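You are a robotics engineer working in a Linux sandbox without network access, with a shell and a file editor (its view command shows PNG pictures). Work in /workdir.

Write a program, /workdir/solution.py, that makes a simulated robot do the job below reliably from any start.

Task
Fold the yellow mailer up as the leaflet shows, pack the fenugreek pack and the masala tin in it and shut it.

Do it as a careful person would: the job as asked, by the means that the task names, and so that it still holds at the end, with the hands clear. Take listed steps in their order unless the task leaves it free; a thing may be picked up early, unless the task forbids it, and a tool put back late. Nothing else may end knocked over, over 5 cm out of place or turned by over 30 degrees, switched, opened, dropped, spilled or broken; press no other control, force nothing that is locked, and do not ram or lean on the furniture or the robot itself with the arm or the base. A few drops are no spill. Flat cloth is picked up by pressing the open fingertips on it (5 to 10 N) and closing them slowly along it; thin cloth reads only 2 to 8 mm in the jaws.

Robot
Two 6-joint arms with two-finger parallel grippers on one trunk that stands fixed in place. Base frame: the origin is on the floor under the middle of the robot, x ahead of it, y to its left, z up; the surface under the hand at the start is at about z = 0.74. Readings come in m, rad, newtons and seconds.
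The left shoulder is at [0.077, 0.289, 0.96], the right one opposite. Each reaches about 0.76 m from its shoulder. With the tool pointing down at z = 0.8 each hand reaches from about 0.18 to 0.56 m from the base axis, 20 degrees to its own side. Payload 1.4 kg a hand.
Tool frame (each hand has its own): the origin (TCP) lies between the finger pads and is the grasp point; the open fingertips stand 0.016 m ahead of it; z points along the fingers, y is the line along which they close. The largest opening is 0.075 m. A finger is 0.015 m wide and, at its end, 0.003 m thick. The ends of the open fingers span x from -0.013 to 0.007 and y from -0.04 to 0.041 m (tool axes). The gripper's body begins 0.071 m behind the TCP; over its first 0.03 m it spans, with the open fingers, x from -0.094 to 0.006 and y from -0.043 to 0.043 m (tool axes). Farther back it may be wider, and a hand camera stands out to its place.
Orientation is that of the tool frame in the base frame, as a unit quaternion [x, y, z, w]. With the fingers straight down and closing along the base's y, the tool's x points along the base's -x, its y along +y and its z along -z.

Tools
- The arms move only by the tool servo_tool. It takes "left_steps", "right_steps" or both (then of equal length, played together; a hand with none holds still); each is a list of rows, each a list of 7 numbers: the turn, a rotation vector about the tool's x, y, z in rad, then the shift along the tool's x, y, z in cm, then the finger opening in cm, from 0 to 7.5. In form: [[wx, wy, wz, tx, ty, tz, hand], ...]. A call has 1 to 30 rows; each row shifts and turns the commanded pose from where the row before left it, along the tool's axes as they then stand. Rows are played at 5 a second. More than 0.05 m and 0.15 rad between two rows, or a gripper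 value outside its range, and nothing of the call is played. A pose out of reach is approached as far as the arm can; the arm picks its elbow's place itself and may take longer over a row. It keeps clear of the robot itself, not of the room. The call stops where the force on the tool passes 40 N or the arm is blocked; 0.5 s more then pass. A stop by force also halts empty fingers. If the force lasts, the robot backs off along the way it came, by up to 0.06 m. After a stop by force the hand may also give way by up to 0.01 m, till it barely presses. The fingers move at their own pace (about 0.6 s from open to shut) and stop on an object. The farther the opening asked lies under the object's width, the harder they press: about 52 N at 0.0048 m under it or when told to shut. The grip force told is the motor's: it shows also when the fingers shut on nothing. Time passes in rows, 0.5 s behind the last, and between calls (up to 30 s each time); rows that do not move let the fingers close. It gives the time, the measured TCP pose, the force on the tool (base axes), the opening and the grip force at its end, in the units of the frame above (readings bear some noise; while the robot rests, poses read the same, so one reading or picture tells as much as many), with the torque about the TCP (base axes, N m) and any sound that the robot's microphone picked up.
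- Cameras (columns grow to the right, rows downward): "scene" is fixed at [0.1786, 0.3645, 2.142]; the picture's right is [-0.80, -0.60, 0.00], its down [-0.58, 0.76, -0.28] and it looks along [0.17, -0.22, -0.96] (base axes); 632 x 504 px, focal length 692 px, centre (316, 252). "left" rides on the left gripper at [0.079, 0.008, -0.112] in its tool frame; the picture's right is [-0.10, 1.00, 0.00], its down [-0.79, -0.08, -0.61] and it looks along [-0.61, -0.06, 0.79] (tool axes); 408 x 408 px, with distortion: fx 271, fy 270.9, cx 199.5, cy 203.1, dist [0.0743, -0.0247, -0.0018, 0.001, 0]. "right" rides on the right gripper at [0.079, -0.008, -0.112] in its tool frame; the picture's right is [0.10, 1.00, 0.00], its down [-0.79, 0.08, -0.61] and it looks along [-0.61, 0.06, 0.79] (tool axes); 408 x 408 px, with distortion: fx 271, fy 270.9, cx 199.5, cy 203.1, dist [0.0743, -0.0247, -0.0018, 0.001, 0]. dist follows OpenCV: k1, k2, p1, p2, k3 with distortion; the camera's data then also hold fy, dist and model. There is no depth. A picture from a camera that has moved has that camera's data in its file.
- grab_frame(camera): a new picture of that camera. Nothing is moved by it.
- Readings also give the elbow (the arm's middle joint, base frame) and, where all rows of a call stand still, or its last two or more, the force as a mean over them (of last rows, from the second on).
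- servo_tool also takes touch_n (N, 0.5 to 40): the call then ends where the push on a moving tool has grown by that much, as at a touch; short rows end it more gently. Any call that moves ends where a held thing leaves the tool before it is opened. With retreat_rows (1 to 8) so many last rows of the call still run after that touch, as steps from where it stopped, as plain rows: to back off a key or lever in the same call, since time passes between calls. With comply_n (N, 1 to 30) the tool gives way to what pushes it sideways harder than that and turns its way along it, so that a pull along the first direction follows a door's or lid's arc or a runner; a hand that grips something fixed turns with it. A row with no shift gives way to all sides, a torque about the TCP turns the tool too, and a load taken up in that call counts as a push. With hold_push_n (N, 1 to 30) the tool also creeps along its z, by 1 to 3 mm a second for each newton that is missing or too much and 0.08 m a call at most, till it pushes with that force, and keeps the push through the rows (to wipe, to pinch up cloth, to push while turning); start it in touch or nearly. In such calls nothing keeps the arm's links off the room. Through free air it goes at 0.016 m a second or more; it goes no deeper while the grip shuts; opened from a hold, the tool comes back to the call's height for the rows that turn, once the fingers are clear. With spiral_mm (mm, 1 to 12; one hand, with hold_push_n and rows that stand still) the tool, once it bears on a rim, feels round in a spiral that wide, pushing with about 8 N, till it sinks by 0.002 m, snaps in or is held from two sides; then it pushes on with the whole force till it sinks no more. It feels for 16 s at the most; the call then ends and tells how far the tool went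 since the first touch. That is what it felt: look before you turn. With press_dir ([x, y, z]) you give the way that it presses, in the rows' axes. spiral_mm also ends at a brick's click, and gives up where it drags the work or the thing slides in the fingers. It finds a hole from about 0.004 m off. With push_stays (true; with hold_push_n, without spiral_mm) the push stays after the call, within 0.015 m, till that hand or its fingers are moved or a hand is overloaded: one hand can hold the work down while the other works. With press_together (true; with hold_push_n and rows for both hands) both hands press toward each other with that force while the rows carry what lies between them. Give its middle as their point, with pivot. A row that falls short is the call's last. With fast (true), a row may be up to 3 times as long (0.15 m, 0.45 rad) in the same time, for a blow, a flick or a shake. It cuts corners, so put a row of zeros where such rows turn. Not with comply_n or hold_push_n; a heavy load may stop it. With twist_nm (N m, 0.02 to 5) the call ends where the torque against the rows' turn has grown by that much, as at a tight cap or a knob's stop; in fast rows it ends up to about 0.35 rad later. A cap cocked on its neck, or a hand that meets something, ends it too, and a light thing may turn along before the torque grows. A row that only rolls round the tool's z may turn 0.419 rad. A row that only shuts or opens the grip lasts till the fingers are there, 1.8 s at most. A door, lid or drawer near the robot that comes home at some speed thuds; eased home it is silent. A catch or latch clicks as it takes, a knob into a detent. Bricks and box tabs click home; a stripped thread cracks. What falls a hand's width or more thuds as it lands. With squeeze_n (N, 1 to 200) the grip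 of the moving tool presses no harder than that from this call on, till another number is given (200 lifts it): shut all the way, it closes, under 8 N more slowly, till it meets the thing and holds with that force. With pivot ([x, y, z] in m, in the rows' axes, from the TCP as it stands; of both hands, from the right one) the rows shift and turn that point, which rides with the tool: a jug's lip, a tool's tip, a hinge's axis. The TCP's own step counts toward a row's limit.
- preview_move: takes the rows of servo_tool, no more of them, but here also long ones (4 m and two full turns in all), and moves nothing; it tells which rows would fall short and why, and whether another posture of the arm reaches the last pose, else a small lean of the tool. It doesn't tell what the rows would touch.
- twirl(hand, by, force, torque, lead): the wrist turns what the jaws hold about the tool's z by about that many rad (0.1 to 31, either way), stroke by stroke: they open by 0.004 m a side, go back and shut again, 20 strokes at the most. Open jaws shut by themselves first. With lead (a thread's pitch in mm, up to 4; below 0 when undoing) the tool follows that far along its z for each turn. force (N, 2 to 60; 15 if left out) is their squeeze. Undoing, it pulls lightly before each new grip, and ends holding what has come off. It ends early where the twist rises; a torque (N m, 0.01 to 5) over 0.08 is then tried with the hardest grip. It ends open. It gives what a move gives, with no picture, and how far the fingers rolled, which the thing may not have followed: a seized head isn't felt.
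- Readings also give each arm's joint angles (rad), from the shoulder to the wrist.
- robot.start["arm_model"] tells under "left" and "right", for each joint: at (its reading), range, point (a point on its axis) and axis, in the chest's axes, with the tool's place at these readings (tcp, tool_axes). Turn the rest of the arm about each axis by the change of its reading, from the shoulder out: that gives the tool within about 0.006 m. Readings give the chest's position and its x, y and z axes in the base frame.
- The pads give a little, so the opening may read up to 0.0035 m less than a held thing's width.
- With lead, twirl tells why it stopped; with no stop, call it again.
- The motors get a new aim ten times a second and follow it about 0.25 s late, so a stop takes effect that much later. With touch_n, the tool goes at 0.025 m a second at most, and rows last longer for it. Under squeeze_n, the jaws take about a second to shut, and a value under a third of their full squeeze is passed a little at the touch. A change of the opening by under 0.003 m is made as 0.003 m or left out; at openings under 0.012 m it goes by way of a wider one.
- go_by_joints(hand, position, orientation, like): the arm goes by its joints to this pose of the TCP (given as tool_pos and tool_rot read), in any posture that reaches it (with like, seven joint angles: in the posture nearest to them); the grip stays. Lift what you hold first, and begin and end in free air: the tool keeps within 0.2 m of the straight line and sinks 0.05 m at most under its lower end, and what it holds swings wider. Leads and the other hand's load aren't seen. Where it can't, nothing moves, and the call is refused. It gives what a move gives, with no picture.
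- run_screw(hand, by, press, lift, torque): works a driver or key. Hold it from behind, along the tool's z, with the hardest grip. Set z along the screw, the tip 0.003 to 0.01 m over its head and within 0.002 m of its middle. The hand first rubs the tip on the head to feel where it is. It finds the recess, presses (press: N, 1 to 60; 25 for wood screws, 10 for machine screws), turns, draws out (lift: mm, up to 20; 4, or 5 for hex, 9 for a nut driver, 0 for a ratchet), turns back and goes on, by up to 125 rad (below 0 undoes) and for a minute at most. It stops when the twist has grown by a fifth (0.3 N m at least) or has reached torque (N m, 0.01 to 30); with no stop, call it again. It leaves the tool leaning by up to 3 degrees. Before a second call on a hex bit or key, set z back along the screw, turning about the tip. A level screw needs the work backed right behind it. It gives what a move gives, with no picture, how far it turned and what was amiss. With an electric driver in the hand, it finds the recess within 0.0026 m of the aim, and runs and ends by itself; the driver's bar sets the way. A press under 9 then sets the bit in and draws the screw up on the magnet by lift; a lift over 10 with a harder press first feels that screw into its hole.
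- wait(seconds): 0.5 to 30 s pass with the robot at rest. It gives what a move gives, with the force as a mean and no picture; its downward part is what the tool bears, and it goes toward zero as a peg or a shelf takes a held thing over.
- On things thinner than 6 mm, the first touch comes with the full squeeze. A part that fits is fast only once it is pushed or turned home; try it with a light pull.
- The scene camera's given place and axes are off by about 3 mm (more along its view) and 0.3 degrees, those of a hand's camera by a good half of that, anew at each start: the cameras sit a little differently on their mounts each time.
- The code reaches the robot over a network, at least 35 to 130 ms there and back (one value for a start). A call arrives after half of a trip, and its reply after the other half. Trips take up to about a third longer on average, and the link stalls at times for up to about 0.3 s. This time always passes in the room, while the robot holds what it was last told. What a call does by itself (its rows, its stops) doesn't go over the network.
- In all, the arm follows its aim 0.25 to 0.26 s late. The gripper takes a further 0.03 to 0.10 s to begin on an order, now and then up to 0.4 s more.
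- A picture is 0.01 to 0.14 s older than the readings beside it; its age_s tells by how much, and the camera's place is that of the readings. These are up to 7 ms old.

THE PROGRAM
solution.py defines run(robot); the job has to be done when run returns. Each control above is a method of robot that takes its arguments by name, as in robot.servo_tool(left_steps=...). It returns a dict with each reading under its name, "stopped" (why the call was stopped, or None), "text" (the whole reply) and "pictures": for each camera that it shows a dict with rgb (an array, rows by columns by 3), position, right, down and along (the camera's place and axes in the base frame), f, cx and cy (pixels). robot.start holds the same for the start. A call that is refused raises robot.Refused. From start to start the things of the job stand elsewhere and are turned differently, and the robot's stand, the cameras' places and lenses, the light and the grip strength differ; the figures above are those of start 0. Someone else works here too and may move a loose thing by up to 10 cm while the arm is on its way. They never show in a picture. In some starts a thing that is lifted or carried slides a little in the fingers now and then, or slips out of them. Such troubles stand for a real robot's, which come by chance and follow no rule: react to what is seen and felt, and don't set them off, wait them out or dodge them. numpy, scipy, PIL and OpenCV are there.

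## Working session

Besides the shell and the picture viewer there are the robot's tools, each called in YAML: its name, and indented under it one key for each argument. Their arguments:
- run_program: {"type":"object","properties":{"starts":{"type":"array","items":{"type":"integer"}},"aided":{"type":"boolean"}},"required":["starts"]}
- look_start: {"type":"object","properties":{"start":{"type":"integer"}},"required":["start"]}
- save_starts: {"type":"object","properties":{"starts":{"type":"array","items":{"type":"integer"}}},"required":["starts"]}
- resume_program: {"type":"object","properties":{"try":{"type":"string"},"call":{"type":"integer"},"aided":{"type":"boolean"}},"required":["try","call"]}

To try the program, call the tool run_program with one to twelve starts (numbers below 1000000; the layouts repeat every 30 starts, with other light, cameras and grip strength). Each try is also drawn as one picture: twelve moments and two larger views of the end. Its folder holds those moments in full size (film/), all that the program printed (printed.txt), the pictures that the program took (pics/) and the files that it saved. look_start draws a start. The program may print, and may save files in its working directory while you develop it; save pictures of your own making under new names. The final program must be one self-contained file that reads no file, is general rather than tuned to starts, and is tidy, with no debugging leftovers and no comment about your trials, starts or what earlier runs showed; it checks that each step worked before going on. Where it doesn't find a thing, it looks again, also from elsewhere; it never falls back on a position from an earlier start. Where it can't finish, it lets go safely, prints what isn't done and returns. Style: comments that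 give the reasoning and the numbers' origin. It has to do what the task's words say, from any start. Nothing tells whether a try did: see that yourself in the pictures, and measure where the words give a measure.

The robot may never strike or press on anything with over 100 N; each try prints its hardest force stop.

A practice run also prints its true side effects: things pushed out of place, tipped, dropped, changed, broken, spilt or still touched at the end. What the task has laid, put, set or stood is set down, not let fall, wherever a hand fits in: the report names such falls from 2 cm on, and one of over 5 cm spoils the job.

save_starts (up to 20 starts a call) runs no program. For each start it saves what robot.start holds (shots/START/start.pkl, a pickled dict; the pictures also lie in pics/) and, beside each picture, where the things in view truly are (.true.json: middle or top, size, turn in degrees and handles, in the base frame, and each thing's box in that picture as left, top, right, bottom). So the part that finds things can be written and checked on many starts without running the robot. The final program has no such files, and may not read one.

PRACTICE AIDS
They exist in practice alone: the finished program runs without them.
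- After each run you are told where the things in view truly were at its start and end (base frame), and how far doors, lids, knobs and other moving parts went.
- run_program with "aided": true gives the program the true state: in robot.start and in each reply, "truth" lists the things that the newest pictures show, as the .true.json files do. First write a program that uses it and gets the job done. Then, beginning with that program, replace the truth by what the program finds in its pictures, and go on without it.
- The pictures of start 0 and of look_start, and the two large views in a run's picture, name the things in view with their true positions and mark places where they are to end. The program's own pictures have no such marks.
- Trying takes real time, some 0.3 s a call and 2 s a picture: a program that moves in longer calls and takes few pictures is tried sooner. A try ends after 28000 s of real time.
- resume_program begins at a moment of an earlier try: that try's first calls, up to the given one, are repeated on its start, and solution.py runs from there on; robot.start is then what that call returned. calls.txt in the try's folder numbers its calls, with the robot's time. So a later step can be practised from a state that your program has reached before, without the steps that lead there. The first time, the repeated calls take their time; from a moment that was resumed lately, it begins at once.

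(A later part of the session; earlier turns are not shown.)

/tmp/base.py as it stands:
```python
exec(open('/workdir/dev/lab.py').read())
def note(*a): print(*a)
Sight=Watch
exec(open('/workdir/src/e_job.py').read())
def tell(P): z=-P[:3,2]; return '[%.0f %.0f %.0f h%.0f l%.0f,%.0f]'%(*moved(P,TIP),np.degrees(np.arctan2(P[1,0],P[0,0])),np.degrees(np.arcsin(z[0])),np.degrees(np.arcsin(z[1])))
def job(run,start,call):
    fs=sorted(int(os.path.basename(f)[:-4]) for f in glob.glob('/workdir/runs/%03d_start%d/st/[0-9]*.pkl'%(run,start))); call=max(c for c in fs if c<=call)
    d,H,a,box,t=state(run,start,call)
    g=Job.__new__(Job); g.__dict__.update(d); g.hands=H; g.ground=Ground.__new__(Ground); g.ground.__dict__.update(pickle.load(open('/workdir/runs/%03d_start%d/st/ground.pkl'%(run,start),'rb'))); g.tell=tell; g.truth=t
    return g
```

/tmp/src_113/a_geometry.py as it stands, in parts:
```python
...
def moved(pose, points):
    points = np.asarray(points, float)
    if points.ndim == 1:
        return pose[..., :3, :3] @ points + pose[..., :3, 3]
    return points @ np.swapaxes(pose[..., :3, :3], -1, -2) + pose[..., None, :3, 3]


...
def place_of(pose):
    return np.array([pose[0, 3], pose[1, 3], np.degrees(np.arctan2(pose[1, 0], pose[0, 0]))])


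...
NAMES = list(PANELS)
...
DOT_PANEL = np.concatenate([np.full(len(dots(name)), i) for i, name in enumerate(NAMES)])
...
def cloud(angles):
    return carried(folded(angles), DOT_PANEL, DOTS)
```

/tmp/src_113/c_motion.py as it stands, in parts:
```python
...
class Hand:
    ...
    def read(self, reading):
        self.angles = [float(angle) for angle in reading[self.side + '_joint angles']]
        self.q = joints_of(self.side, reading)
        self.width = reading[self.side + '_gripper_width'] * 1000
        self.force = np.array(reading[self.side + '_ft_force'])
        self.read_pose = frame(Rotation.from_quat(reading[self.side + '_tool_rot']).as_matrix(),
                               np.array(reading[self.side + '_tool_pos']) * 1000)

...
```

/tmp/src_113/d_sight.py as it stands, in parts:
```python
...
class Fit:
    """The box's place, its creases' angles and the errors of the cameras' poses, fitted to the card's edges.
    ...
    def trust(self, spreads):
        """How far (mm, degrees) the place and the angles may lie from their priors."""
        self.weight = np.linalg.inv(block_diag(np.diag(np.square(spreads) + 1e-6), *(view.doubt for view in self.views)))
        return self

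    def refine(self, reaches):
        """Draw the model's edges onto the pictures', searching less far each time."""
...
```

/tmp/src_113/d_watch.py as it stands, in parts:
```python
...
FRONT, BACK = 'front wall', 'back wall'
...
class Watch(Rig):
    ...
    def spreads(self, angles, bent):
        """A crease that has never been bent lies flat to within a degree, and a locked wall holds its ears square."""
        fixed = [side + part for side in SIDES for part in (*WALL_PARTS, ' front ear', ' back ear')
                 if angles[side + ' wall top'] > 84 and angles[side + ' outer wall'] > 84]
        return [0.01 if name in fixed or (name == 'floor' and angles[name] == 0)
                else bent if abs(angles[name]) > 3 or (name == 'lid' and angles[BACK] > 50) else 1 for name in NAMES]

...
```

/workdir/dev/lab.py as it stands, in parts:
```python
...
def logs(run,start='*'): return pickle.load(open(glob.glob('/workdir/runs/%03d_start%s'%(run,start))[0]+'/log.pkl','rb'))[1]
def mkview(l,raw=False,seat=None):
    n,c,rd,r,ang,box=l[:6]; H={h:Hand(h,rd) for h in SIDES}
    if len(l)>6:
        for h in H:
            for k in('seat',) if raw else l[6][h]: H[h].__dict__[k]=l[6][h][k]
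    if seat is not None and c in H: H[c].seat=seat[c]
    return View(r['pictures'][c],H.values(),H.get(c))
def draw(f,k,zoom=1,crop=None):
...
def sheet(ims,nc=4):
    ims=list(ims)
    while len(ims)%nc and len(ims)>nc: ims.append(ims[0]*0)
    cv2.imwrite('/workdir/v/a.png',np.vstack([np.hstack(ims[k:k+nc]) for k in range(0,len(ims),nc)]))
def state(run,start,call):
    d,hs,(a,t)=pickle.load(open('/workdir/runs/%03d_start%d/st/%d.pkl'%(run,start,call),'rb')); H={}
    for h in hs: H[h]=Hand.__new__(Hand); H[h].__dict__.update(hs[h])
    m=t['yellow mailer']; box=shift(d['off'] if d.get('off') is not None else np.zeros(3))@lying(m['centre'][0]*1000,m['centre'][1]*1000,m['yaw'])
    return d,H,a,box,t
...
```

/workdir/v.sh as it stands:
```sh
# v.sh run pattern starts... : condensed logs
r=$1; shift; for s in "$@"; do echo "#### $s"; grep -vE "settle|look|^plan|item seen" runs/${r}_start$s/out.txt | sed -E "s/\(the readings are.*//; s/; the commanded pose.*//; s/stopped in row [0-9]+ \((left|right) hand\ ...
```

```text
truly, at the start (base frame, m): yellow mailer middle [0.354, 0.083, 0.741], turned -92.0 degrees; fenugreek pack middle [0.507, -0.314, 0.758], turned -88.0 degrees; yellow mailer inside top [0.358, 0.083, 0.743], turned -92.0 degrees; masala tin middle [0.413, -0.318, 0.758], turned -88.0 degrees; yellow mailer front wall middle [0.261, 0.086, 0.741], turned to 0.0 degrees (shut 90.0, open 0.0); yellow mailer back wall middle [0.447, 0.08, 0.741], turned to -0.0 degrees (shut 90.0, open 0.0); yellow mailer right outer wall middle [0.35, -0.052, 0.741], turned to 0.0 degrees (shut 90.0, open 0.0); yellow mailer right front ear middle [0.258, -0.042, 0.741], turned to -0.0 degrees (shut 90.0, open 0.0); yellow mailer left outer wall middle [0.358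, 0.218, 0.741], turned to 0.0 degrees (shut 90.0, open 0.0); yellow mailer left front ear middle [0.266, 0.213, 0.741], turned to -0.0 degrees (shut 90.0, open 0.0); yellow mailer right wall top middle [0.349, -0.087, 0.741], turned to 0.0 degrees (shut 90.0, open 0.0); yellow mailer right back ear middle [0.442, -0.047, 0.741], turned to 0.0 degrees (shut 90.0, open 0.0); yellow mailer left wall top middle [0.359, 0.253, 0.741], turned to 0.0 degrees (shut 90.0, open 0.0); yellow mailer left back ear middle [0.45, 0.208, 0.741], turned to 0.0 degrees (shut 90.0, open 0.0); yellow mailer right inner wall middle [0.348, -0.121, 0.741], turned to 0.0 degrees (shut 90.0, open 0.0); yellow mailer lid middle [0.538, 0.077, 0.741], turned to -0.0 degrees (shut 90.0, open 0.0)
truly, at the end (base frame, m): yellow mailer middle [0.374, 0.117, 0.741], turned -93.0 degrees; fenugreek pack middle [0.378, 0.117, 0.752], turned -96.0 degrees; yellow mailer inside top [0.378, 0.117, 0.743], turned -93.0 degrees; masala tin middle [0.363, 0.119, 0.77], turned -93.0 degrees; yellow mailer right lid wing middle [0.393, 0.023, 0.858], turned to 88.9 degrees (shut 90.0, open 0.0); yellow mailer left lid wing middle [0.413, 0.225, 0.861], turned to 37.9 degrees (shut 90.0, open 0.0); yellow mailer tuck flap middle [0.401, 0.115, 0.948], turned to 1.2 degrees (shut 90.0, open 0.0); yellow mailer right wall top middle [0.368, 0.017, 0.805], turned to 90.4 degrees (shut 90.0, open 0.0); yellow mailer left wall top middle [0.38, 0.217, 0.804], turned to 91.7 degrees (shut 90.0, open 0.0); yellow mailer right outer wall middle [0.368, 0.014, 0.773], turned to 89.6 degrees (shut 90.0, open 0.0); yellow mailer right inner wall middle [0.369, 0.021, 0.773], turned to 89.0 degrees (shut 90.0,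 open 0.0); yellow mailer front wall middle [0.313, 0.121, 0.773], turned to 89.4 degrees (shut 90.0, open 0.0); yellow mailer lid middle [0.421, 0.114, 0.863], turned to 12.2 degrees (shut 90.0, open 0.0); yellow mailer left outer wall middle [0.38, 0.22, 0.773], turned to 89.6 degrees (shut 90.0, open 0.0); yellow mailer left inner wall middle [0.38, 0.213, 0.773], turned to 87.6 degrees (shut 90.0, open 0.0); yellow mailer back wall middle [0.435, 0.113, 0.773], turned to 91.0 degrees (shut 90.0, open 0.0)
truly, parts that move: yellow mailer front wall turns from 90 (shut) to 0 (open) degrees: 0 at the start, 0 to 139 on the way, 89.4 at the end; yellow mailer back wall turns from 90 (shut) to 0 (open) degrees: -0 at the start, -0 to 144.6 on the way, 91 at the end; yellow mailer right outer wall turns from 90 (shut) to 0 (open) degrees: 0 at the start, -0.8 to 90.4 on the way, 89.6 at the end; yellow mailer right front ear turns from 90 (shut) to 0 (open) degrees: -0 at the start, -6.3 to 142.7 on the way, 89.5 at the end; yellow mailer left outer wall turns from 90 (shut) to 0 (open) degrees: 0 at the start, -2.6 to 90.4 on the way, 89.6 at the end; yellow mailer left front ear turns from 90 (shut) to 0 (open) degrees: -0 at the start, -6.3 to 145.9 on the way, 89.5 at the end; yellow mailer right wall top turns from 90 (shut) to 0 (open) degrees: 0 at the start, 0 to 98.1 on the way, 90.4 at the end; yellow mailer right back ear turns from 90 (shut) to 0 (open) degrees: 0 at the start, -19.4 to 145.3 on the way, 89.5 at the end

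start 134: the program ran to its end; ended at 1482 s after 808 calls; force stops 1, the hardest at 40 N; side effects: none; picture: runs/113_start134/film.png
truly, at the start (base frame, m): yellow mailer middle [0.416, 0.345, 0.741], turned -95.0 degrees; fenugreek pack middle [0.427, 0.004, 0.758], turned 14.0 degrees; yellow mailer inside top [0.419, 0.344, 0.743], turned -95.0 degrees; masala tin middle [0.45, -0.087, 0.758], turned 14.0 degrees; yellow mailer right front ear middle [0.312, 0.226, 0.741], turned to -0.0 degrees (shut 90.0, open 0.0); yellow mailer front wall middle [0.323, 0.353, 0.741], turned to 0.0 degrees (shut 90.0, open 0.0); yellow mailer right outer wall middle [0.403, 0.21, 0.741], turned to 0.0 degrees (shut 90.0, open 0.0); yellow mailer right wall top middle [0.4, 0.175, 0.741], turned to 0.0 degrees (shut 90.0, open 0.0); yellow mailer right inner wall middle [0.396, 0.141, 0.741], turned to 0.0 degrees (shut 90.0, open 0.0); yellow mailer left front ear middle [0.336, 0.48, 0.741], turned to -0.0 degrees (shut 90.0, open 0.0); yellow mailer right back ear middle [0.495, 0.209, 0.741], turned to 0.0 degrees (shut 90.0, open 0.0); yellow mailer back wall middle [0.508, 0.336, 0.741], turned to -0.0 degrees (shut 90.0, open 0.0); yellow mailer left outer wall middle [0.428, 0.479, 0.741], turned to 0.0 degrees (shut 90.0, open 0.0); yellow t-shirt middle [0.633, -0.391, 0.772], its own corners (two of the hem, then the upper outer ends) [[0.554, -0.395, 0.741], [0.626, -0.387, 0.741], [0.682, -0.489, 0.741], [0.578, -0.314, 0.741]], the middle of its top edge [0.717, -0.414, 0.745], 21% lying open; yellow mailer left wall top middle [0.431, 0.514, 0.741], turned to 0.0 degrees (shut 90.0, open 0.0); yellow mailer left back ear middle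 [0.519, 0.463, 0.741], turned to 0.0 degrees (shut 90.0, open 0.0)
truly, at the end (base frame, m): bamboo board middle [0.472, -0.058, 0.744], turned -3.0 degrees; yellow mailer front wall middle [0.356, 0.355, 0.773], turned to 89.2 degrees (shut 90.0, open 0.0); yellow mailer tuck flap middle [0.359, 0.353, 0.772], turned to 88.6 degrees (shut 90.0, open 0.0); yellow mailer lid middle [0.4, 0.311, 0.802], turned to 91.0 degrees (shut 90.0, open 0.0); yellow mailer right wall top middle [0.329, 0.24, 0.805], turned to 81.4 degrees (shut 90.0, open 0.0); yellow mailer right lid wing middle [0.335, 0.246, 0.779], turned to 89.5 degrees (shut 90.0, open 0.0); yellow mailer right inner wall middle [0.332, 0.243, 0.775], turned to 97.9 degrees (shut 90.0, open 0.0); yellow mailer left wall top middle [0.471, 0.382, 0.805], turned to 87.4 degrees (shut 90.0, open 0.0); yellow mailer right outer wall middle [0.327, 0.238, 0.773], turned to 89.6 degrees (shut 90.0, open 0.0); yellow mailer left inner wall middle [0.468, 0.379, 0.774], turned to 91.9 degrees (shut 90.0, open 0.0); yellow mailer left outer wall middle [0.474, 0.384, 0.773], turned to 89.6 degrees (shut 90.0, open 0.0); yellow mailer back wall middle [0.443, 0.268, 0.773], turned to 91.2 degrees (shut 90.0, open 0.0); mailer leaflet middle [0.852, 0.174, 0.873], turned -87.0 degrees
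truly, parts that move: yellow mailer right front ear turns from 90 (shut) to 0 (open) degrees: -0 at the start, -6.9 to 143.2 on the way, 89.5 at the end; yellow mailer front wall turns from 90 (shut) to 0 (open) degrees: 0 at the start, 0 to 139.6 on the way, 89.2 at the end; yellow mailer right outer wall turns from 90 (shut) to 0 (open) degrees: 0 at the start, -0.2 to 90.4 on the way, 89.6 at the end; yellow mailer right wall top turns from 90 (shut) to 0 (open) degrees: 0 at the start, -0.2 to 98.1 on the way, 81.4 at the end; yellow mailer right inner wall turns from 90 (shut) to 0 (open) degrees: 0 at the start, -0.1 to 109.8 on the way, 97.9 at the end; yellow mailer left front ear turns from 90 (shut) to 0 (open) degrees: -0 at the start, -6.9 to 144.2 on the way, 89.5 at the end; yellow mailer right back ear turns from 90 (shut) to 0 (open) degrees: 0 at the start, -17.9 to 147.4 on the way, 89.5 at the end; yellow mailer back wall turns from 90 (shut) to 0 (open) degrees: -0 at the start, -0 to 144.1 on the way, 91.2 at the end

start 137: the program ran to its end; ended at 1274 s after 695 calls; force stops 0; side effects: none; picture: runs/113_start137/film.png
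truly, at the start (base frame, m): yellow mailer middle [0.486, 0.209, 0.741], turned -23.0 degrees; fenugreek pack middle [0.411, -0.149, 0.758], turned 84.0 degrees; yellow mailer inside top [0.488, 0.213, 0.743], turned -23.0 degrees; masala tin middle [0.504, -0.159, 0.758], turned 84.0 degrees; yellow mailer left outer wall middle [0.362, 0.262, 0.741], turned to -0.0 degrees (shut 90.0, open 0.0); yellow mailer left wall top middle [0.33, 0.276, 0.741], turned to 0.0 degrees (shut 90.0, open 0.0); yellow mailer left front ear middle [0.333, 0.175, 0.741], turned to -0.0 degrees (shut 90.0, open 0.0); yellow mailer left inner wall middle [0.299, 0.289, 0.741], turned to 0.0 degrees (shut 90.0, open 0.0); yellow mailer left back ear middle [0.405, 0.343, 0.741], turned to 0.0 degrees (shut 90.0, open 0.0); yellow mailer front wall middle [0.45, 0.124, 0.741], turned to 0.0 degrees (shut 90.0, open 0.0); yellow mailer back wall middle [0.523, 0.295, 0.741], turned to -0.0 degrees (shut 90.0, open 0.0); yellow mailer left lid wing middle [0.453, 0.425, 0.741], turned to 0.0 degrees (shut 90.0, open 0.0); yellow mailer lid middle [0.559, 0.379, 0.741], turned to 0.0 degrees (shut 90.0, open 0.0); yellow mailer right outer wall middle [0.61, 0.156, 0.741], turned to 0.0 degrees (shut 90.0, open 0.0); yellow mailer right front ear middle [0.567, 0.074, 0.741], turned to -0.0 degrees (shut 90.0, open 0.0); yellow mailer right back ear middle [0.64, 0.243, 0.741], turned to 0.0 degrees (shut 90.0, open 0.0)
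truly, at the end (base frame, m): yellow mailer middle [0.417, 0.318, 0.741], turned -135.0 degrees; yellow mailer front wall middle [0.374, 0.362, 0.773], turned to 89.2 degrees (shut 90.0, open 0.0); yellow mailer tuck flap middle [0.376, 0.359, 0.772], turned to 88.6 degrees (shut 90.0, open 0.0); yellow mailer lid middle [0.417, 0.317, 0.802], turned to 91.0 degrees (shut 90.0, open 0.0); yellow mailer right wall top middle [0.346, 0.247, 0.805], turned to 84.9 degrees (shut 90.0, open 0.0); yellow mailer left wall top middle [0.488, 0.388, 0.805], turned to 84.3 degrees (shut 90.0, open 0.0); yellow mailer right lid wing middle [0.352, 0.252, 0.779], turned to 89.1 degrees (shut 90.0, open 0.0); bamboo board middle [0.457, -0.154, 0.744], turned 84.0 degrees; yellow mailer right inner wall middle [0.349, 0.25, 0.774], turned to 94.4 degrees (shut 90.0, open 0.0); yellow mailer left lid wing middle [0.482, 0.382, 0.779], turned to 91.3 degrees (shut 90.0, open 0.0); yellow mailer right outer wall middle [0.344, 0.245, 0.773], turned to 89.6 degrees (shut 90.0, open 0.0); yellow mailer left inner wall middle [0.486, 0.386, 0.774], turned to 95.0 degrees (shut 90.0, open 0.0); yellow mailer left outer wall middle [0.491, 0.391, 0.773], turned to 89.6 degrees (shut 90.0, open 0.0); yellow mailer back wall middle [0.46, 0.274, 0.773], turned to 91.2 degrees (shut 90.0, open 0.0)
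truly, parts that move: yellow mailer left outer wall turns from 90 (shut) to 0 (open) degrees: -0 at the start, -1.4 to 90.4 on the way, 89.6 at the end; yellow mailer left wall top turns from 90 (shut) to 0 (open) degrees: 0 at the start, 0 to 94.1 on the way, 84.3 at the end; yellow mailer left front ear turns from 90 (shut) to 0 (open) degrees: -0 at the start, -6.7 to 144.1 on the way, 89.5 at the end; yellow mailer left inner wall turns from 90 (shut) to 0 (open) degrees: 0 at the start, -0.1 to 108.2 on the way, 95 at the end; yellow mailer left back ear turns from 90 (shut) to 0 (open) degrees: 0 at the start, -23.9 to 136.1 on the way, 89.5 at the end; yellow mailer front wall turns from 90 (shut) to 0 (open) degrees: 0 at the start, 0 to 139.2 on the way, 89.2 at the end; yellow mailer back wall turns from 90 (shut) to 0 (open) degrees: -0 at the start, -0 to 146.4 on the way, 91.2 at the end; yellow mailer left lid wing turns from 90 (shut) to 0 (open) degrees: 0 at the start, -6.3 to 158.3 on the way, 91.3 at the end

start 117: the program ran to its end; ended at 1366 s after 700 calls; force stops 0; side effects: none; picture: runs/113_start117/film.png
truly, at the start (base frame, m): yellow mailer middle [0.373, 0.173, 0.741], turned -74.0 degrees; fenugreek pack middle [0.38, -0.267, 0.758], turned -132.0 degrees; yellow mailer inside top [0.377, 0.174, 0.743], turned -74.0 degrees; masala tin middle [0.31, -0.204, 0.758], turned -132.0 degrees; yellow mailer front wall middle [0.284, 0.147, 0.741], turned to 0.0 degrees (shut 90.0, open 0.0); yellow mailer right front ear middle [0.321, 0.025, 0.741], turned to -0.0 degrees (shut 90.0, open 0.0); bamboo board middle [0.345, -0.236, 0.744], turned -132.0 degrees; yellow mailer right inner wall middle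 [0.431, -0.023, 0.741], turned to 0.0 degrees (shut 90.0, open 0.0); yellow mailer left front ear middle [0.25, 0.269, 0.741], turned to -0.0 degrees (shut 90.0, open 0.0); yellow mailer right wall top middle [0.421, 0.01, 0.741], turned to 0.0 degrees (shut 90.0, open 0.0); yellow mailer left outer wall middle [0.336, 0.302, 0.741], turned to 0.0 degrees (shut 90.0, open 0.0); yellow mailer right outer wall middle [0.411, 0.043, 0.741], turned to 0.0 degrees (shut 90.0, open 0.0); yellow mailer back wall middle [0.463, 0.199, 0.741], turned to -0.0 degrees (shut 90.0, open 0.0); yellow mailer left wall top middle [0.326, 0.336, 0.741], turned to 0.0 degrees (shut 90.0, open 0.0); yellow mailer left back ear middle [0.426, 0.321, 0.741], turned to 0.0 degrees (shut 90.0, open 0.0); yellow mailer left inner wall middle [0.316, 0.369, 0.741], turned to 0.0 degrees (shut 90.0, open 0.0)
truly, at the end (base frame, m): yellow mailer middle [0.382, 0.169, 0.741], turned -86.0 degrees; yellow mailer left wall top middle [0.374, 0.269, 0.805], turned to 80.8 degrees (shut 90.0, open 0.0); yellow mailer left outer wall middle [0.374, 0.272, 0.773], turned to 89.6 degrees (shut 90.0, open 0.0); yellow mailer left inner wall middle [0.374, 0.265, 0.775], turned to 98.5 degrees (shut 90.0, open 0.0); yellow mailer left lid wing middle [0.375, 0.26, 0.779], turned to 91.6 degrees (shut 90.0, open 0.0); yellow mailer right wall top middle [0.389, 0.069, 0.805], turned to 84.8 degrees (shut 90.0, open 0.0); yellow mailer right outer wall middle [0.389, 0.066, 0.773], turned to 89.6 degrees (shut 90.0, open 0.0); yellow mailer right inner wall middle [0.389, 0.073, 0.774], turned to 94.5 degrees (shut 90.0, open 0.0); yellow mailer right lid wing middle [0.389, 0.078, 0.779], turned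 to 92.0 degrees (shut 90.0, open 0.0); bamboo board middle [0.345, -0.235, 0.744], turned -132.0 degrees; yellow mailer lid middle [0.382, 0.169, 0.802], turned to 91.0 degrees (shut 90.0, open 0.0); yellow mailer front wall middle [0.32, 0.165, 0.773], turned to 89.2 degrees (shut 90.0, open 0.0); yellow mailer tuck flap middle [0.323, 0.165, 0.772], turned to 88.6 degrees (shut 90.0, open 0.0); yellow mailer back wall middle [0.442, 0.174, 0.773], turned to 91.2 degrees (shut 90.0, open 0.0)
truly, parts that move: yellow mailer front wall turns from 90 (shut) to 0 (open) degrees: 0 at the start, 0 to 138.9 on the way, 89.2 at the end; yellow mailer right front ear turns from 90 (shut) to 0 (open) degrees: -0 at the start, -6.3 to 143 on the way, 89.5 at the end; yellow mailer right inner wall turns from 90 (shut) to 0 (open) degrees: 0 at the start, -0.1 to 109 on the way, 94.5 at the end; yellow mailer left front ear turns from 90 (shut) to 0 (open) degrees: -0 at the start, -6.3 to 144.7 on the way, 89.5 at the end; yellow mailer right wall top turns from 90 (shut) to 0 (open) degrees: 0 at the start, 0 to 98.1 on the way, 84.8 at the end; yellow mailer left outer wall turns from 90 (shut) to 0 (open) degrees: 0 at the start, -0.4 to 90.4 on the way, 89.6 at the end; yellow mailer right outer wall turns from 90 (shut) to 0 (open) degrees: 0 at the start, -0.2 to 90.4 on the way, 89.6 at the end; yellow mailer back wall turns from 90 (shut) to 0 (open) degrees: -0 at the start, -0 to 145 on the way, 91.2 at the end
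```

```bash
cd /workdir; G='^zzz' H=75 W=125 sh v.sh 113 122; echo; awk '/left wing not folded/{f=1} f' runs/113_start139/out.txt | grep -vE "settle|route" | cut -c1-140 | head -60
```

```text
#### 122
8 == t=15 [ 307.   241.7 -115.3] q89  
-- back wall not lifted 0
 engaged -0.5 55.4
20 l -117 69 27 F 0 -4 17 w55 tilt1 LBE=-4 BW=63
 levered 62 55.4
22 l -117 74 33 F 2 -6 8 w60 tilt9 B=9 LBE=-1 BW=25
23 l -118 73 28 F 1 -3 6 w46 tilt11 B=11
24 l -120 91 6 F 1 -4 13 w46 tilt17 B=17 LOW=2 BW=17
25 l -115 83 25 F -1 4 -1 w75 B(0 5 -1) tilt17 BW=22
30 == t=61 [ 310.8  238.9 -116.1] q85 tilt17 
-- front wall not lifted 0
-- tip 0
37 l -65 -25 4 F 1 0 1 w0 B=0 LOW=1
46 == t=85 [ 310.6  239.7 -116.1] q71  
-- front wall not lifted 1
-- lift_lid 85
55 r 69 203 123 F -3 3 -2 w0 tilt1 BW=40 L=2
56 r 68 137 176 F -2 4 -1 w0 tilt2 BW=62 L=7
57 r 69 57 186 F -4 3 -2 w0 BW=86
58 r 70 50 186 F -5 2 -2 w0 BW=88
62 r 113 221 120 F -3 1 -2 w0 BW=44 L=1
69 == t=133 [ 310.6  240.  -116. ] q76  
-- front wall not lifted 2
-- tip 43
77 l 61 148 40 F 1 -3 0 w0 tilt17 B=17 BW=40
78 l 60 160 10 F 0 -4 1 w0 tilt17 BW=22 L=-1
79 l 61 161 3 F 1 -0 2 w0 tilt17 BW=18
83 l 62 155 49 F -0 1 -1 w0 tilt14 B=14 BW=24
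87 == t=158 [ 310.8  238.9 -116. ] q74 tilt17 B=17 
-- front wall not lifted 3
-- tip 0
94 l -69 -27 5 F 1 1 2 w0 B=0
104 == t=178 [ 311.2  239.9 -116.1] q71  
-- front wall not lifted 4
-- lift_lid 85
114 r 70 196 129 F -2 3 -2 w0 BW=43
115 r 68 131 176 F -3 3 -2 w0 tilt1 BW=66 L=4
116 r 67 52 187 F -2 3 -1 w0 BW=88 L=6
121 r 113 244 96 F -3 3 -2 w0 L=1
123 l -171 -17 83 F -0 1 -1 w63 BW=44
128 == t=229 [ 311.1  240.1 -116.1] q77  
-- front wall not lifted 5
-- tip 43
136 l 61 147 40 F 1 -3 2 w0 tilt17 B=17 BW=40
137 l 60 158 7 F -1 -3 2 w0 tilt17 BW=20 L=-1
138 l 59 163 4 F 1 -0 1 w0 tilt17 BW=18
142 l 58 157 46 F -1 0 -1 w0 tilt14 B=14 BW=24
146 == t=258 [ 312.1  238.4 -116. ] q73 tilt17 B=17 
-- front wall not lifted 6
-- tip 0
153 l -0 -27 5 F 1 0 2 w0 B=0
163 == t=278 [ 311.6  239.5 -116. ] q70  
-- front wall not lifted 7
-- lift_lid 85
173 r 102 172 101 F -3 4 -2 w0 BW=43
174 r 102 118 140 F -3 3 -1 w0 BW=66 L=3
175 r 99 57 154 F -3 4 0 w0 BW=88 L=6 RLW=2
180 r 138 224 90 F 1 -1 -2 w0 L=1
187 == t=328 [ 311.4  239.6 -116. ] q76 BW=44 
-- front wall not lifted 8
-- tip 44
195 l -61 147 42 F 0 -4 1 w0 tilt17 B=17 BW=40
196 l -59 158 10 F 1 -4 2 w0 tilt17 BW=22 L=-1
197 l -59 159 3 F -1 -1 3 w0 tilt17 BW=17
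201 l -62 156 47 F 1 1 -1 w0 tilt14 B=14 BW=23
206 == t=359 [ 311.9  238.3 -116.3] q75 tilt17 B=17 !B~24/17
-- front wall not lifted 9
-- tip 0
213 l 4 -25 6 F 0 0 2 w0 B=0
223 == t=388 [ 311.5  239.2 -116.2] q70  
STAGE TROUBLE front wall not lifted
232 == t=396 [ 311.6  239.3 -116.2] q69  
-- front wall not lifted 0
-- tip 25
238 l -71 101 20 F 0 -2 1 w0 tilt8 B=8

-- left wing not folded 0
plan 0.47 left room 8 [90 -63 76 h3 l45,-2] [-135 77 130 h-0 l-44,-10]
629 l -136 58 123 F -1 4 -1 w0 tilt2 LLW=0
630 l -135 41 121 F -3 5 -2 w0 tilt3 BW=91 L=16 LLW=7
631 l -136 29 118 F -4 3 0 w0 tilt4 L=19 LLW=14
632 l -123 23 118 F -5 3 0 w0 tilt4 LLW=30
633 l -113 22 121 F -4 4 0 w0 tilt4 L=24 LLW=32
634 l -105 28 127 F -7 4 1 w0 tilt5 LLW=41
635 l -100 39 129 F -11 4 2 w0 B(3 4 -2) tilt4 LWT=91 LIW=89 LLW=45
636 l -87 46 128 F -8 -1 1 w0 B(7 8 -5) tilt3 L=21 LLW=71
640 l -76 62 132 F -12 6 2 w0 B(11 12 -7) tilt2 LLW=69
641 l -122 -2 157 F 0 -0 -2 w0 B(6 2 -2) tilt4 L=13 LLW=38
647 == t=1227 [372.  119.8 -93.3] q89   f m
-- left wing not folded 1
TROUBLE no way to get at it
656 == t=1257 [372.  119.7 -93.3] q90   f m
-- left wing not folded 2
TROUBLE no way to get at it
665 == t=1284 [372.  119.6 -93.3] q89   f m
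-- left wing not folded 3
TROUBLE no way to get at it
674 == t=1311 [372.1 119.7 -93.3] q89   f m
-- left wing not folded 4
TROUBLE no way to get at it
683 == t=1337 [372.3 119.7 -93.3] q90   f m
STAGE TROUBLE left wing not folded
692 == t=1346 [372.  119.7 -93.3] q92   f m
-- left wing not folded 0
TROUBLE no way to get at it
701 == t=1372 [372.  119.8 -93.3] q91   f m
-- left wing not folded 1
TROUBLE no way to get at it
710 == t=1398 [372.2 119.8 -93.3] q90   f m
-- left wing not folded 2
TROUBLE no way to get at it
719 == t=1424 [372.  119.8 -93.3] q90   f m
-- left wing not folded 3
TROUBLE no way to get at it
728 == t=1451 [372.1 119.8 -93.3] q91   f m
-- left wing not folded 4
TROUBLE no way to get at it
737 == t=1477 [372.1 119.8 -93.3] q91   f m
STAGE TROUBLE left wing not folded
746 == t=1486 [372.1 119.9 -93.3] q90   f m
```

```bash
cd /workdir; for d in runs/113_start*; do s=${d#*start}; echo "#$s $(awk '/^--/{s=$0; if ($NF ~ /^[1-9]$/ && $0 ~ /not|way/) printf "%s; ", $0} /TROUBLE|NOFIT$/{printf "[%s]", substr($0,1,70)} /passed its limit/{printf "[STOP in %s]", s}' $d/out.txt | sed 's/-- //g' | cut -c1-600)"; done
```

```text
#115 [76 look l [-0.9 -0.2  0. ] NOFIT][502 look r [0.5 0.2 0. ] NOFIT]right wing not folded 1; left wing not folded 1; 
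#116 front wall not lifted 1; front wall not lifted 2; front wall not lifted 3; [561 look r [ 0.5 -0.1  0. ] NOFIT][595 look r [ 0.6 -0.   0. ] NOFIT]
#117 lid not lifted 1; right wing not folded 1; 
#119 front wall not lifted 1; front wall not lifted 2; front wall not lifted 3; [TROUBLE no way to get at it]front wall not up 1; right wing not folded 1; 
#122 front wall not lifted 1; front wall not lifted 2; front wall not lifted 3; [90 look l [-0.9 -0.9  0. ] NOFIT]front wall not lifted 4; front wall not lifted 5; front wall not lifted 6; front wall not lifted 7; front wall not lifted 8; front wall not lifted 9; [STAGE TROUBLE front wall not lifted]front wall not lifted 1; front wall not lifted 2; front wall not lifted 3; [293 look l [-0.9 -0.9  0. ] NOFIT]front wall not lifted 4; front wall not lifted 5; [334 look l [-0.8  0.3  0. ] NOFIT]front wall not lifted 6; front wall not lifted 7; front wall not lifted 8; front wall not lifted 9; [STAGE TR
#129 [STOP in back wall not lifted 0][STOP in back wall not lifted 0][86 look l [ 0.1 -0.1  0. ] NOFIT]left wing not folded 1; [TROUBLE no way to get at it]left wing not folded 2; 
#131 back wall not up 1; [536 look r [0.7 0.4 0. ] NOFIT]right wing not folded 1; 
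#133 [47 look l [4.6 0.8 0. ] NOFIT]front wall not lifted 1; front wall not lifted 2; front wall not lifted 3; [766 look r [1.7 2.3 0. ] NOFIT]
#134 [STOP in back wall not lifted 0][STOP in back wall not lifted 0]right back ear not in 1; 
#137 [483 look r [0.1 0.  0. ] NOFIT]
#138 lid not lifted 1; back wall not up 1; right back ear not in 1; [620 look r [-0.1 -0.1  0. ] NOFIT]
#139 right back ear not in 1; right wing not folded 1; left wing not folded 1; [TROUBLE no way to get at it]left wing not folded 2; [TROUBLE no way to get at it]left wing not folded 3; [TROUBLE no way to get at it]left wing not folded 4; [TROUBLE no way to get at it][STAGE TROUBLE left wing not folded][TROUBLE no way to get at it]left wing not folded 1; [TROUBLE no way to get at it]left wing not folded 2; [TROUBLE no way to get at it]left wing not folded 3; [TROUBLE no way to get at it]left wing not folded 4; [TROUBLE no way to get at it][STAGE TROUBLE left wing not folded]
```

```bash
cd /workdir; grep -n "def trunk_gap" -B8 -A14 src/a_geometry.py; G='^zzz' H=26 W=110 sh v.sh 109 92; cat > /tmp/w5.py <<'E'
exec(open('/tmp/base.py').read())
for run,s,c in((113,122,69),(113,122,78)):
    d,H,a,box,t=state(run,s,c); g=job(run,s,c)
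    for tilt in (0,10,17,25,40):
        p=moved(g.box,cloud({**g.angles,'floor':tilt,BACK:43})); i=np.hypot(p[:,0],p[:,1]*.5).argmin(); print(s,c,tilt,p[i],NAMES[DOT_PANEL[i]],p[p[:,0].argmin()])
L=logs(113,122); ls=[l for l in L if 84<l[0]<=87]; g=job(113,122,87); views=[mkview(l) for l in ls]
f=Fit(views,place_of(g.box),g.angles).trust([6,6,2]+g.spreads(g.angles,5)).refine((4,3,2,2)); sheet([draw(f,k) for k in range(3)],3)
E
python3 /tmp/w5.py
```

```text
194-def bones(points):
195-    """Points along upper arm (6), forearm (6), wrist (3) and wrist motor (3)."""
196-    return BONES @ points
197-
198-
199-GUARDED = np.vstack([CORNERS, finger_points(75).reshape(2, len(FINGER), 4, 3)[:, (0, -1), 1::2].reshape(-1, 3)])
200-
201-
202:def trunk_gap(pose):
203-    """Room between the hand and where it may not go: the robot's stand and the arms' feet, which the robot refuses
204-    to come within 22 mm of, and the room's side walls."""
205-    x, y, z = np.moveaxis(moved(pose, GUARDED), -1, 0)
206-    stand = np.linalg.norm(np.maximum([x - 146, abs(y) - 426, z - 851], 0), axis=0)
207-    foot = np.linalg.norm([x - 60, abs(y) - 300, np.maximum(z - 980, 0)], axis=0) - 51
208-    return np.minimum.reduce([stand - 22, foot - 22, x - 40, y + 570, 720 - y]).min(-1)
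209-
210-
211-# ---------------------------------------------------------------- the blank
212-def mirrored(half):
213-    return half + [(-u, v) for u, v in half[::-1]]
214-
215-
216-def blank():
#### 92
8 == t=15 [ 304.4  243.4 -115. ] q88  
-- back wall not lifted 0
 engaged -0.5 50.8
 engaged 1.5 47.9
 engaged -2 55.1
38 l -118 72 27 F -2 -2 14 w55 BW=63 LBE=-3
 levered 62 55.1
40 l -120 76 33 F 2 -4 5 w60 tilt9 B=9 BW=25 LBE=1
41 l -119 74 27 F 2 -0 3 w45 tilt11 B=11
42 l -122 93 6 F 1 -3 14 w45 tilt17 B=17 BW=17 LOW=2
43 l -115 86 26 F -1 3 -1 w75 B(-0 4 -3) tilt17 BW=22
48 == t=94 [ 309.   242.6 -117.7] q83 tilt17 
-- front wall not lifted 0
-- tip 0
55 l -67 -25 1 F 1 -0 5 w0 B=0
61 == t=113 [ 308.7  243.  -117.6] q70  
-- front wall not lifted 1
-- lift_lid 85
63 l -164 -11 3 F -2 0 4 w65 LOW=-0
70 r 69 56 186 F -2 2 -1 w0 BW=87 L=8
72 r 112 220 122 F -3 2 -1 w0 BW=42 L=1
79 == t=160 [ 308.6  243.2 -117.6] q75  
-- front wall not lifted 2
-- tip 42
87 l -62 159 6 F -1 -1 2 w0 tilt17 B=17 BW=19 L=-1
89 l -64 169 47 F -0 -1 -1 w0 tilt14 B=14 BW=25
122 69 0 [157.1  53.4 739.6] right inner wall [145.3 172.7 743.2]
122 69 10 [158.4  52.8 760. ] right inner wall [148.  171.4 774.5]
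122 69 17 [161.2  51.4 774.1] right inner wall [152.8 169.  795.9]
122 69 25 [166.3  49.  789.4] right inner wall [161.  138.3 813.4]
122 69 40 [180.7  41.9 815.6] right inner wall [180.7  41.9 815.6]
122 78 0 [156.3  53.6 739.6] right inner wall [144.9 172.9 743.2]
122 78 10 [157.6  53.  760. ] right inner wall [147.6 171.6 774.5]
122 78 17 [160.4  51.6 774.1] right inner wall [152.4 169.2 795.9]
122 78 25 [165.4  49.1 789.4] right inner wall [160.5 138.5 813.4]
122 78 40 [179.9  42.  815.6] right inner wall [179.9  42.  815.6]
```

View /workdir/v/a.png

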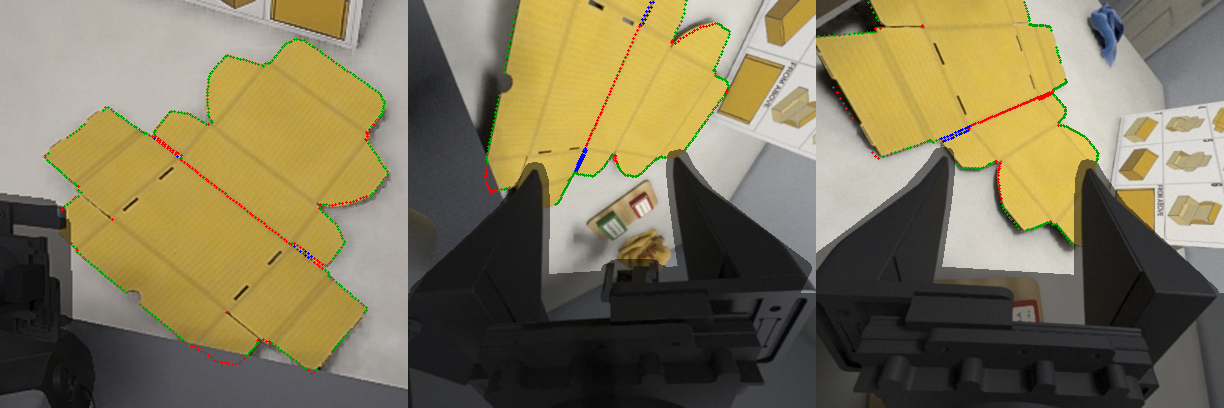

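```bash
cd /workdir; for s in 139 115 129; do echo "### $s"; awk '/right wing not folded/{f=1} /flap not bent|left wing not folded 2/{f=0} f' runs/113_start$s/out.txt | grep -vE "settle|route|look" | cut -c1-110 | head -$([ $s = 139 ] && echo 34 || echo 52); done
```

```text
### 139
-- right wing not folded 0
drag [ 361.3  118.2 -115.1] [380. 120. -95.]
557 == t=1075 [377.5 118.2 -95.4] q95   f m
plan 1.05 right room 10 [-74 -64 76 h177 l-45,-2] [136 89 126 h-144 l44,-10]
570 r 138 54 122 F 1 3 -1 w0 tilt2 BW=90 RLW=7
571 r 133 36 119 F 1 4 -0 w0 tilt2 L=6 RLW=25
572 r 122 31 120 F 2 1 -2 w0 tilt3 RLW=34
573 r 106 31 127 F 4 3 -1 w0 tilt4 FW=91 L=9 RLW=50
574 r 97 35 132 F 9 -0 2 w0 tilt4 L=13 RLW=42
575 r 90 40 128 F 13 -0 2 w0 tilt3 L=18 RLW=45
576 r 63 52 135 F 11 0 0 w0 B(-4 1 2) tilt4 L=23 RLW=36
577 r 32 55 144 F 5 -1 0 w0 tilt4 L=26 RLW=24 TF=2
580 r 50 53 131 F -1 -0 3 w0 tilt4 L=28
581 r 115 6 166 F -2 2 0 w0 tilt2 L=12
587 == t=1116 [377.3 121.4 -94. ] q91   f m
-- right wing not folded 1
plan 0.53 right room 6 [-90 -63 76 h177 l-45,-2] [141 48 126 h-108 l40,-25]
593 l -67 -65 42 F -2 3 14 w3 tilt1 FW=89
599 r 134 33 121 F -1 4 -0 w0 tilt1 RLW=25
600 r 129 22 117 F -0 4 -0 w0 tilt1 L=15 RLW=38
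601 r 118 9 109 F 2 1 -0 w0 tilt1 L=19 RLW=58
602 r 105 1 107 F 4 -2 1 w0 tilt2 RLW=76
603 r 91 2 108 F 5 -1 1 w0 tilt1 L=16 RLW=95
604 r 74 6 113 F 5 -2 0 w0 tilt1 L=10 RLW=119
605 r 56 20 122 F 6 -3 0 w0 L=7 RLW=140
606 r 54 33 123 F 5 -3 0 w0 RLW=151
607 r 55 37 123 F 4 -3 0 w0 RLW=153
608 r 52 36 124 F 4 -3 2 w0 RLW=155
610 r 108 -27 146 F -2 2 0 w0 BW=89 RLW=89
616 == t=1170 [375.7 122.4 -93.4] q93 L=10  f m
-- left wing not folded 0
plan 0.47 left room 8 [90 -63 76 h3 l45,-2] [-135 77 130 h-0 l-44,-10]
629 l -136 58 123 F -1 4 -1 w0 tilt2 LLW=0
630 l -135 41 121 F -3 5 -2 w0 tilt3 BW=91 L=16 LLW=7
### 115
-- right wing not folded 0
drag [ 371.5  162.  -106.5] [380. 160. -85.]
desync 13.337561117822112
532 == t=991 [377.  158.1 -85.9] q94   f m
plan 1.21 right room 13 [-74 -64 76 h177 l-45,-2] [136 90 125 h-118 l44,-10]
544 r 140 56 120 F 1 5 -1 w0 tilt3 RLW=7 L=2
545 r 136 40 121 F 1 6 -0 w0 tilt3 FW=91 BW=91 RLW=19 L=4
546 r 122 36 125 F 2 4 0 w0 tilt4 RLW=27 L=6
547 r 109 34 129 F 3 3 -2 w0 tilt4 RLW=29 L=12
548 r 80 33 143 F 5 -1 0 w0 tilt5 RLW=19 L=19
549 r 62 37 143 F 4 -2 1 w0 tilt5 RLW=12 L=22 TF=2
555 r 120 12 166 F -1 3 1 w0 tilt5 RLW=18 L=17
556 l -79 -65 81 F 1 -0 -1 w44 B(-4 -1 0) RLW=12 L=9
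561 == t=1031 [370.6 158.3 -84.8] q94   f m
-- right wing not folded 1
plan 0.75 right room 10 [-90 -62 76 h177 l-45,-2] [140 64 128 h-44 l40,-25]
573 r 140 47 117 F -2 4 -1 w0 B(-5 1 -0) tilt2 FW=89
574 r 136 32 117 F -0 4 0 w0 B(-5 1 -0) tilt2 RLW=21
575 r 128 14 111 F 1 4 -1 w0 B(-5 1 -0) tilt2 RLW=42
576 r 118 10 112 F 6 -3 0 w0 B(-5 1 -0) tilt2 RLW=60
577 r 100 10 116 F 4 -2 0 w0 B(-5 1 -0) tilt2 RLW=89
578 r 85 16 121 F 5 -2 -1 w0 B(-5 1 -0) tilt2 RLW=114
579 r 66 24 127 F 5 -3 0 w0 B(-6 2 1) RLW=132 L=5
580 r 51 35 130 F 4 -3 -1 w0 B(-6 2 1) RLW=152
581 r 55 44 126 F 5 -5 -0 w0 B(-6 2 1) RLW=158
585 r 119 -14 151 F -1 2 0 w0 B(-6 2 1) RLW=91
591 == t=1083 [371.6 157.1 -82.4] q93 B(-4 2 0) BW=89 L=7  f m
-- left wing not folded 0
plan 0.85 left room 9 [74 -64 76 h3 l45,-2] [-135 81 128 h-0 l-44,-10]
602 l -134 64 124 F -2 3 -1 w0 B(-5 3 -1) tilt2 LLW=1
603 l -135 45 123 F -1 3 -0 w0 B(-6 3 -1) tilt3 L=13 LLW=8
604 l -134 32 120 F -4 4 -1 w0 B(-6 3 -1) tilt4 FW=91 L=16 LLW=15
605 l -125 27 121 F -5 4 -0 w0 B(-6 3 -1) tilt5 L=18 LLW=24
606 l -114 27 126 F -7 4 0 w0 B(-6 3 -0) tilt5 LIW=98 LLW=31
607 l -101 32 131 F -9 5 1 w0 B(-6 3 -1) tilt5 LWT=83 LIW=96 LLW=37
608 l -93 41 132 F -12 4 1 w0 B(-3 4 -2) tilt4 LWT=87 LIW=93 LLW=47
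609 l -85 52 131 F -10 0 1 w0 B(2 9 -4) tilt3 LLW=62
610 l -78 65 127 F -10 -1 2 w0 B(6 12 -7) tilt1 FW=89 LLW=71
614 l -126 6 159 F 0 -1 -2 w0 B(0 4 -2) tilt3 BW=91 L=10 LLW=39
620 == t=1144 [376.5 152.3 -83.8] q94   f m
-- left wing not folded 1
drag [376.5 152.3 -83.8] [ 380.  160. -105.]
635 == t=1186 [ 380.4  157.6 -105.2] q91   f m
plan 0.19 left room 13 [28 -64 76 h3 l45,-2] [-140 38 124 h44 l-40,-25]
646 l -128 24 119 F -3 2 -2 w0 B(-6 -2 -1) tilt2 LLW=43
647 l -119 13 115 F -4 2 -2 w0 B(-6 -2 -1) tilt2 LLW=60
648 l -108 5 111 F -5 0 -1 w0 B(-6 -2 -1) tilt2 L=13 LLW=77
649 l -94 5 112 F -4 1 -0 w0 B(-6 -2 -1) tilt2 LLW=96
650 l -77 9 116 F -4 0 -2 w0 B(-6 -2 -1) tilt1 L=8 LLW=116
651 l -66 21 121 F -4 0 -1 w0 B(-6 -2 -1) L=6 LLW=132
652 l -59 40 124 F -0 -4 0 w0 B(-6 -2 -1) L=4 LLW=151
653 l -57 41 121 F 1 -3 1 w0 B(-6 -2 -1) LLW=154
### 129
-- right wing not folded 0
drag [ 290.3   82.6 -115.2] [400. 120. -95.]
570 == t=1164 [393.9 120.  -95.1] q93   f m
plan 0.88 right room 10 [-74 -64 76 h177 l-45,-2] [136 87 129 h-128 l40,-25]
585 r 139 52 122 F -1 3 -0 w0 tilt1 BW=91 RLW=8
586 r 132 30 117 F 2 5 -0 w0 tilt1 RLW=29
587 r 121 25 120 F 2 3 -2 w0 tilt2 RLW=40 L=11
588 r 112 20 118 F 5 -0 0 w0 tilt2 RLW=58
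589 r 92 18 120 F 5 -2 0 w0 tilt2 RLW=96 L=7
590 r 77 25 123 F 5 -3 -0 w0 RLW=122 L=4
591 r 59 33 129 F 5 -4 1 w0 RLW=142 L=-0
592 r 55 49 128 F 5 -4 0 w0 BW=88 RLW=162
596 r 118 -7 157 F -2 2 -0 w0 RLW=93
602 == t=1224 [391.2 121.3 -94.1] q94 L=3  f m
-- left wing not folded 0
plan 1.17 left room 9 [74 -63 76 h3 l45,-2] [-135 88 127 h-0 l-44,-10]
614 l -135 49 124 F -2 4 -0 w0 tilt3 BW=90 LLW=6
615 l -133 37 122 F -3 4 -1 w0 tilt4 LLW=14
616 l -128 27 120 F -4 4 -0 w0 tilt4 LLW=27
617 l -114 27 125 F -5 5 -1 w0 tilt5 FW=91 L=12 LLW=35
618 l -100 30 130 F -6 4 0 w0 tilt5 L=16
619 l -92 38 130 F -9 4 0 w0 tilt4 LLW=46
620 l -84 54 131 F -9 1 -0 w0 B(8 5 -4) tilt2 LLW=62
621 l -76 67 128 F -10 -3 1 w0 B(14 11 -7) tilt1 FW=89 LLW=71
622 l -74 68 129 F -9 4 2 w0 B(14 11 -7) tilt1 L=15
625 l -124 5 161 F 0 0 -1 w0 B(7 1 -2) tilt3 L=6 LLW=40
631 == t=1278 [382.4 120.4 -95.5] q86  !FW~106/89 f m
-- left wing not folded 1
TROUBLE no way to get at it
640 == t=1290 [381.1 120.5 -95.7] q93   f m
```

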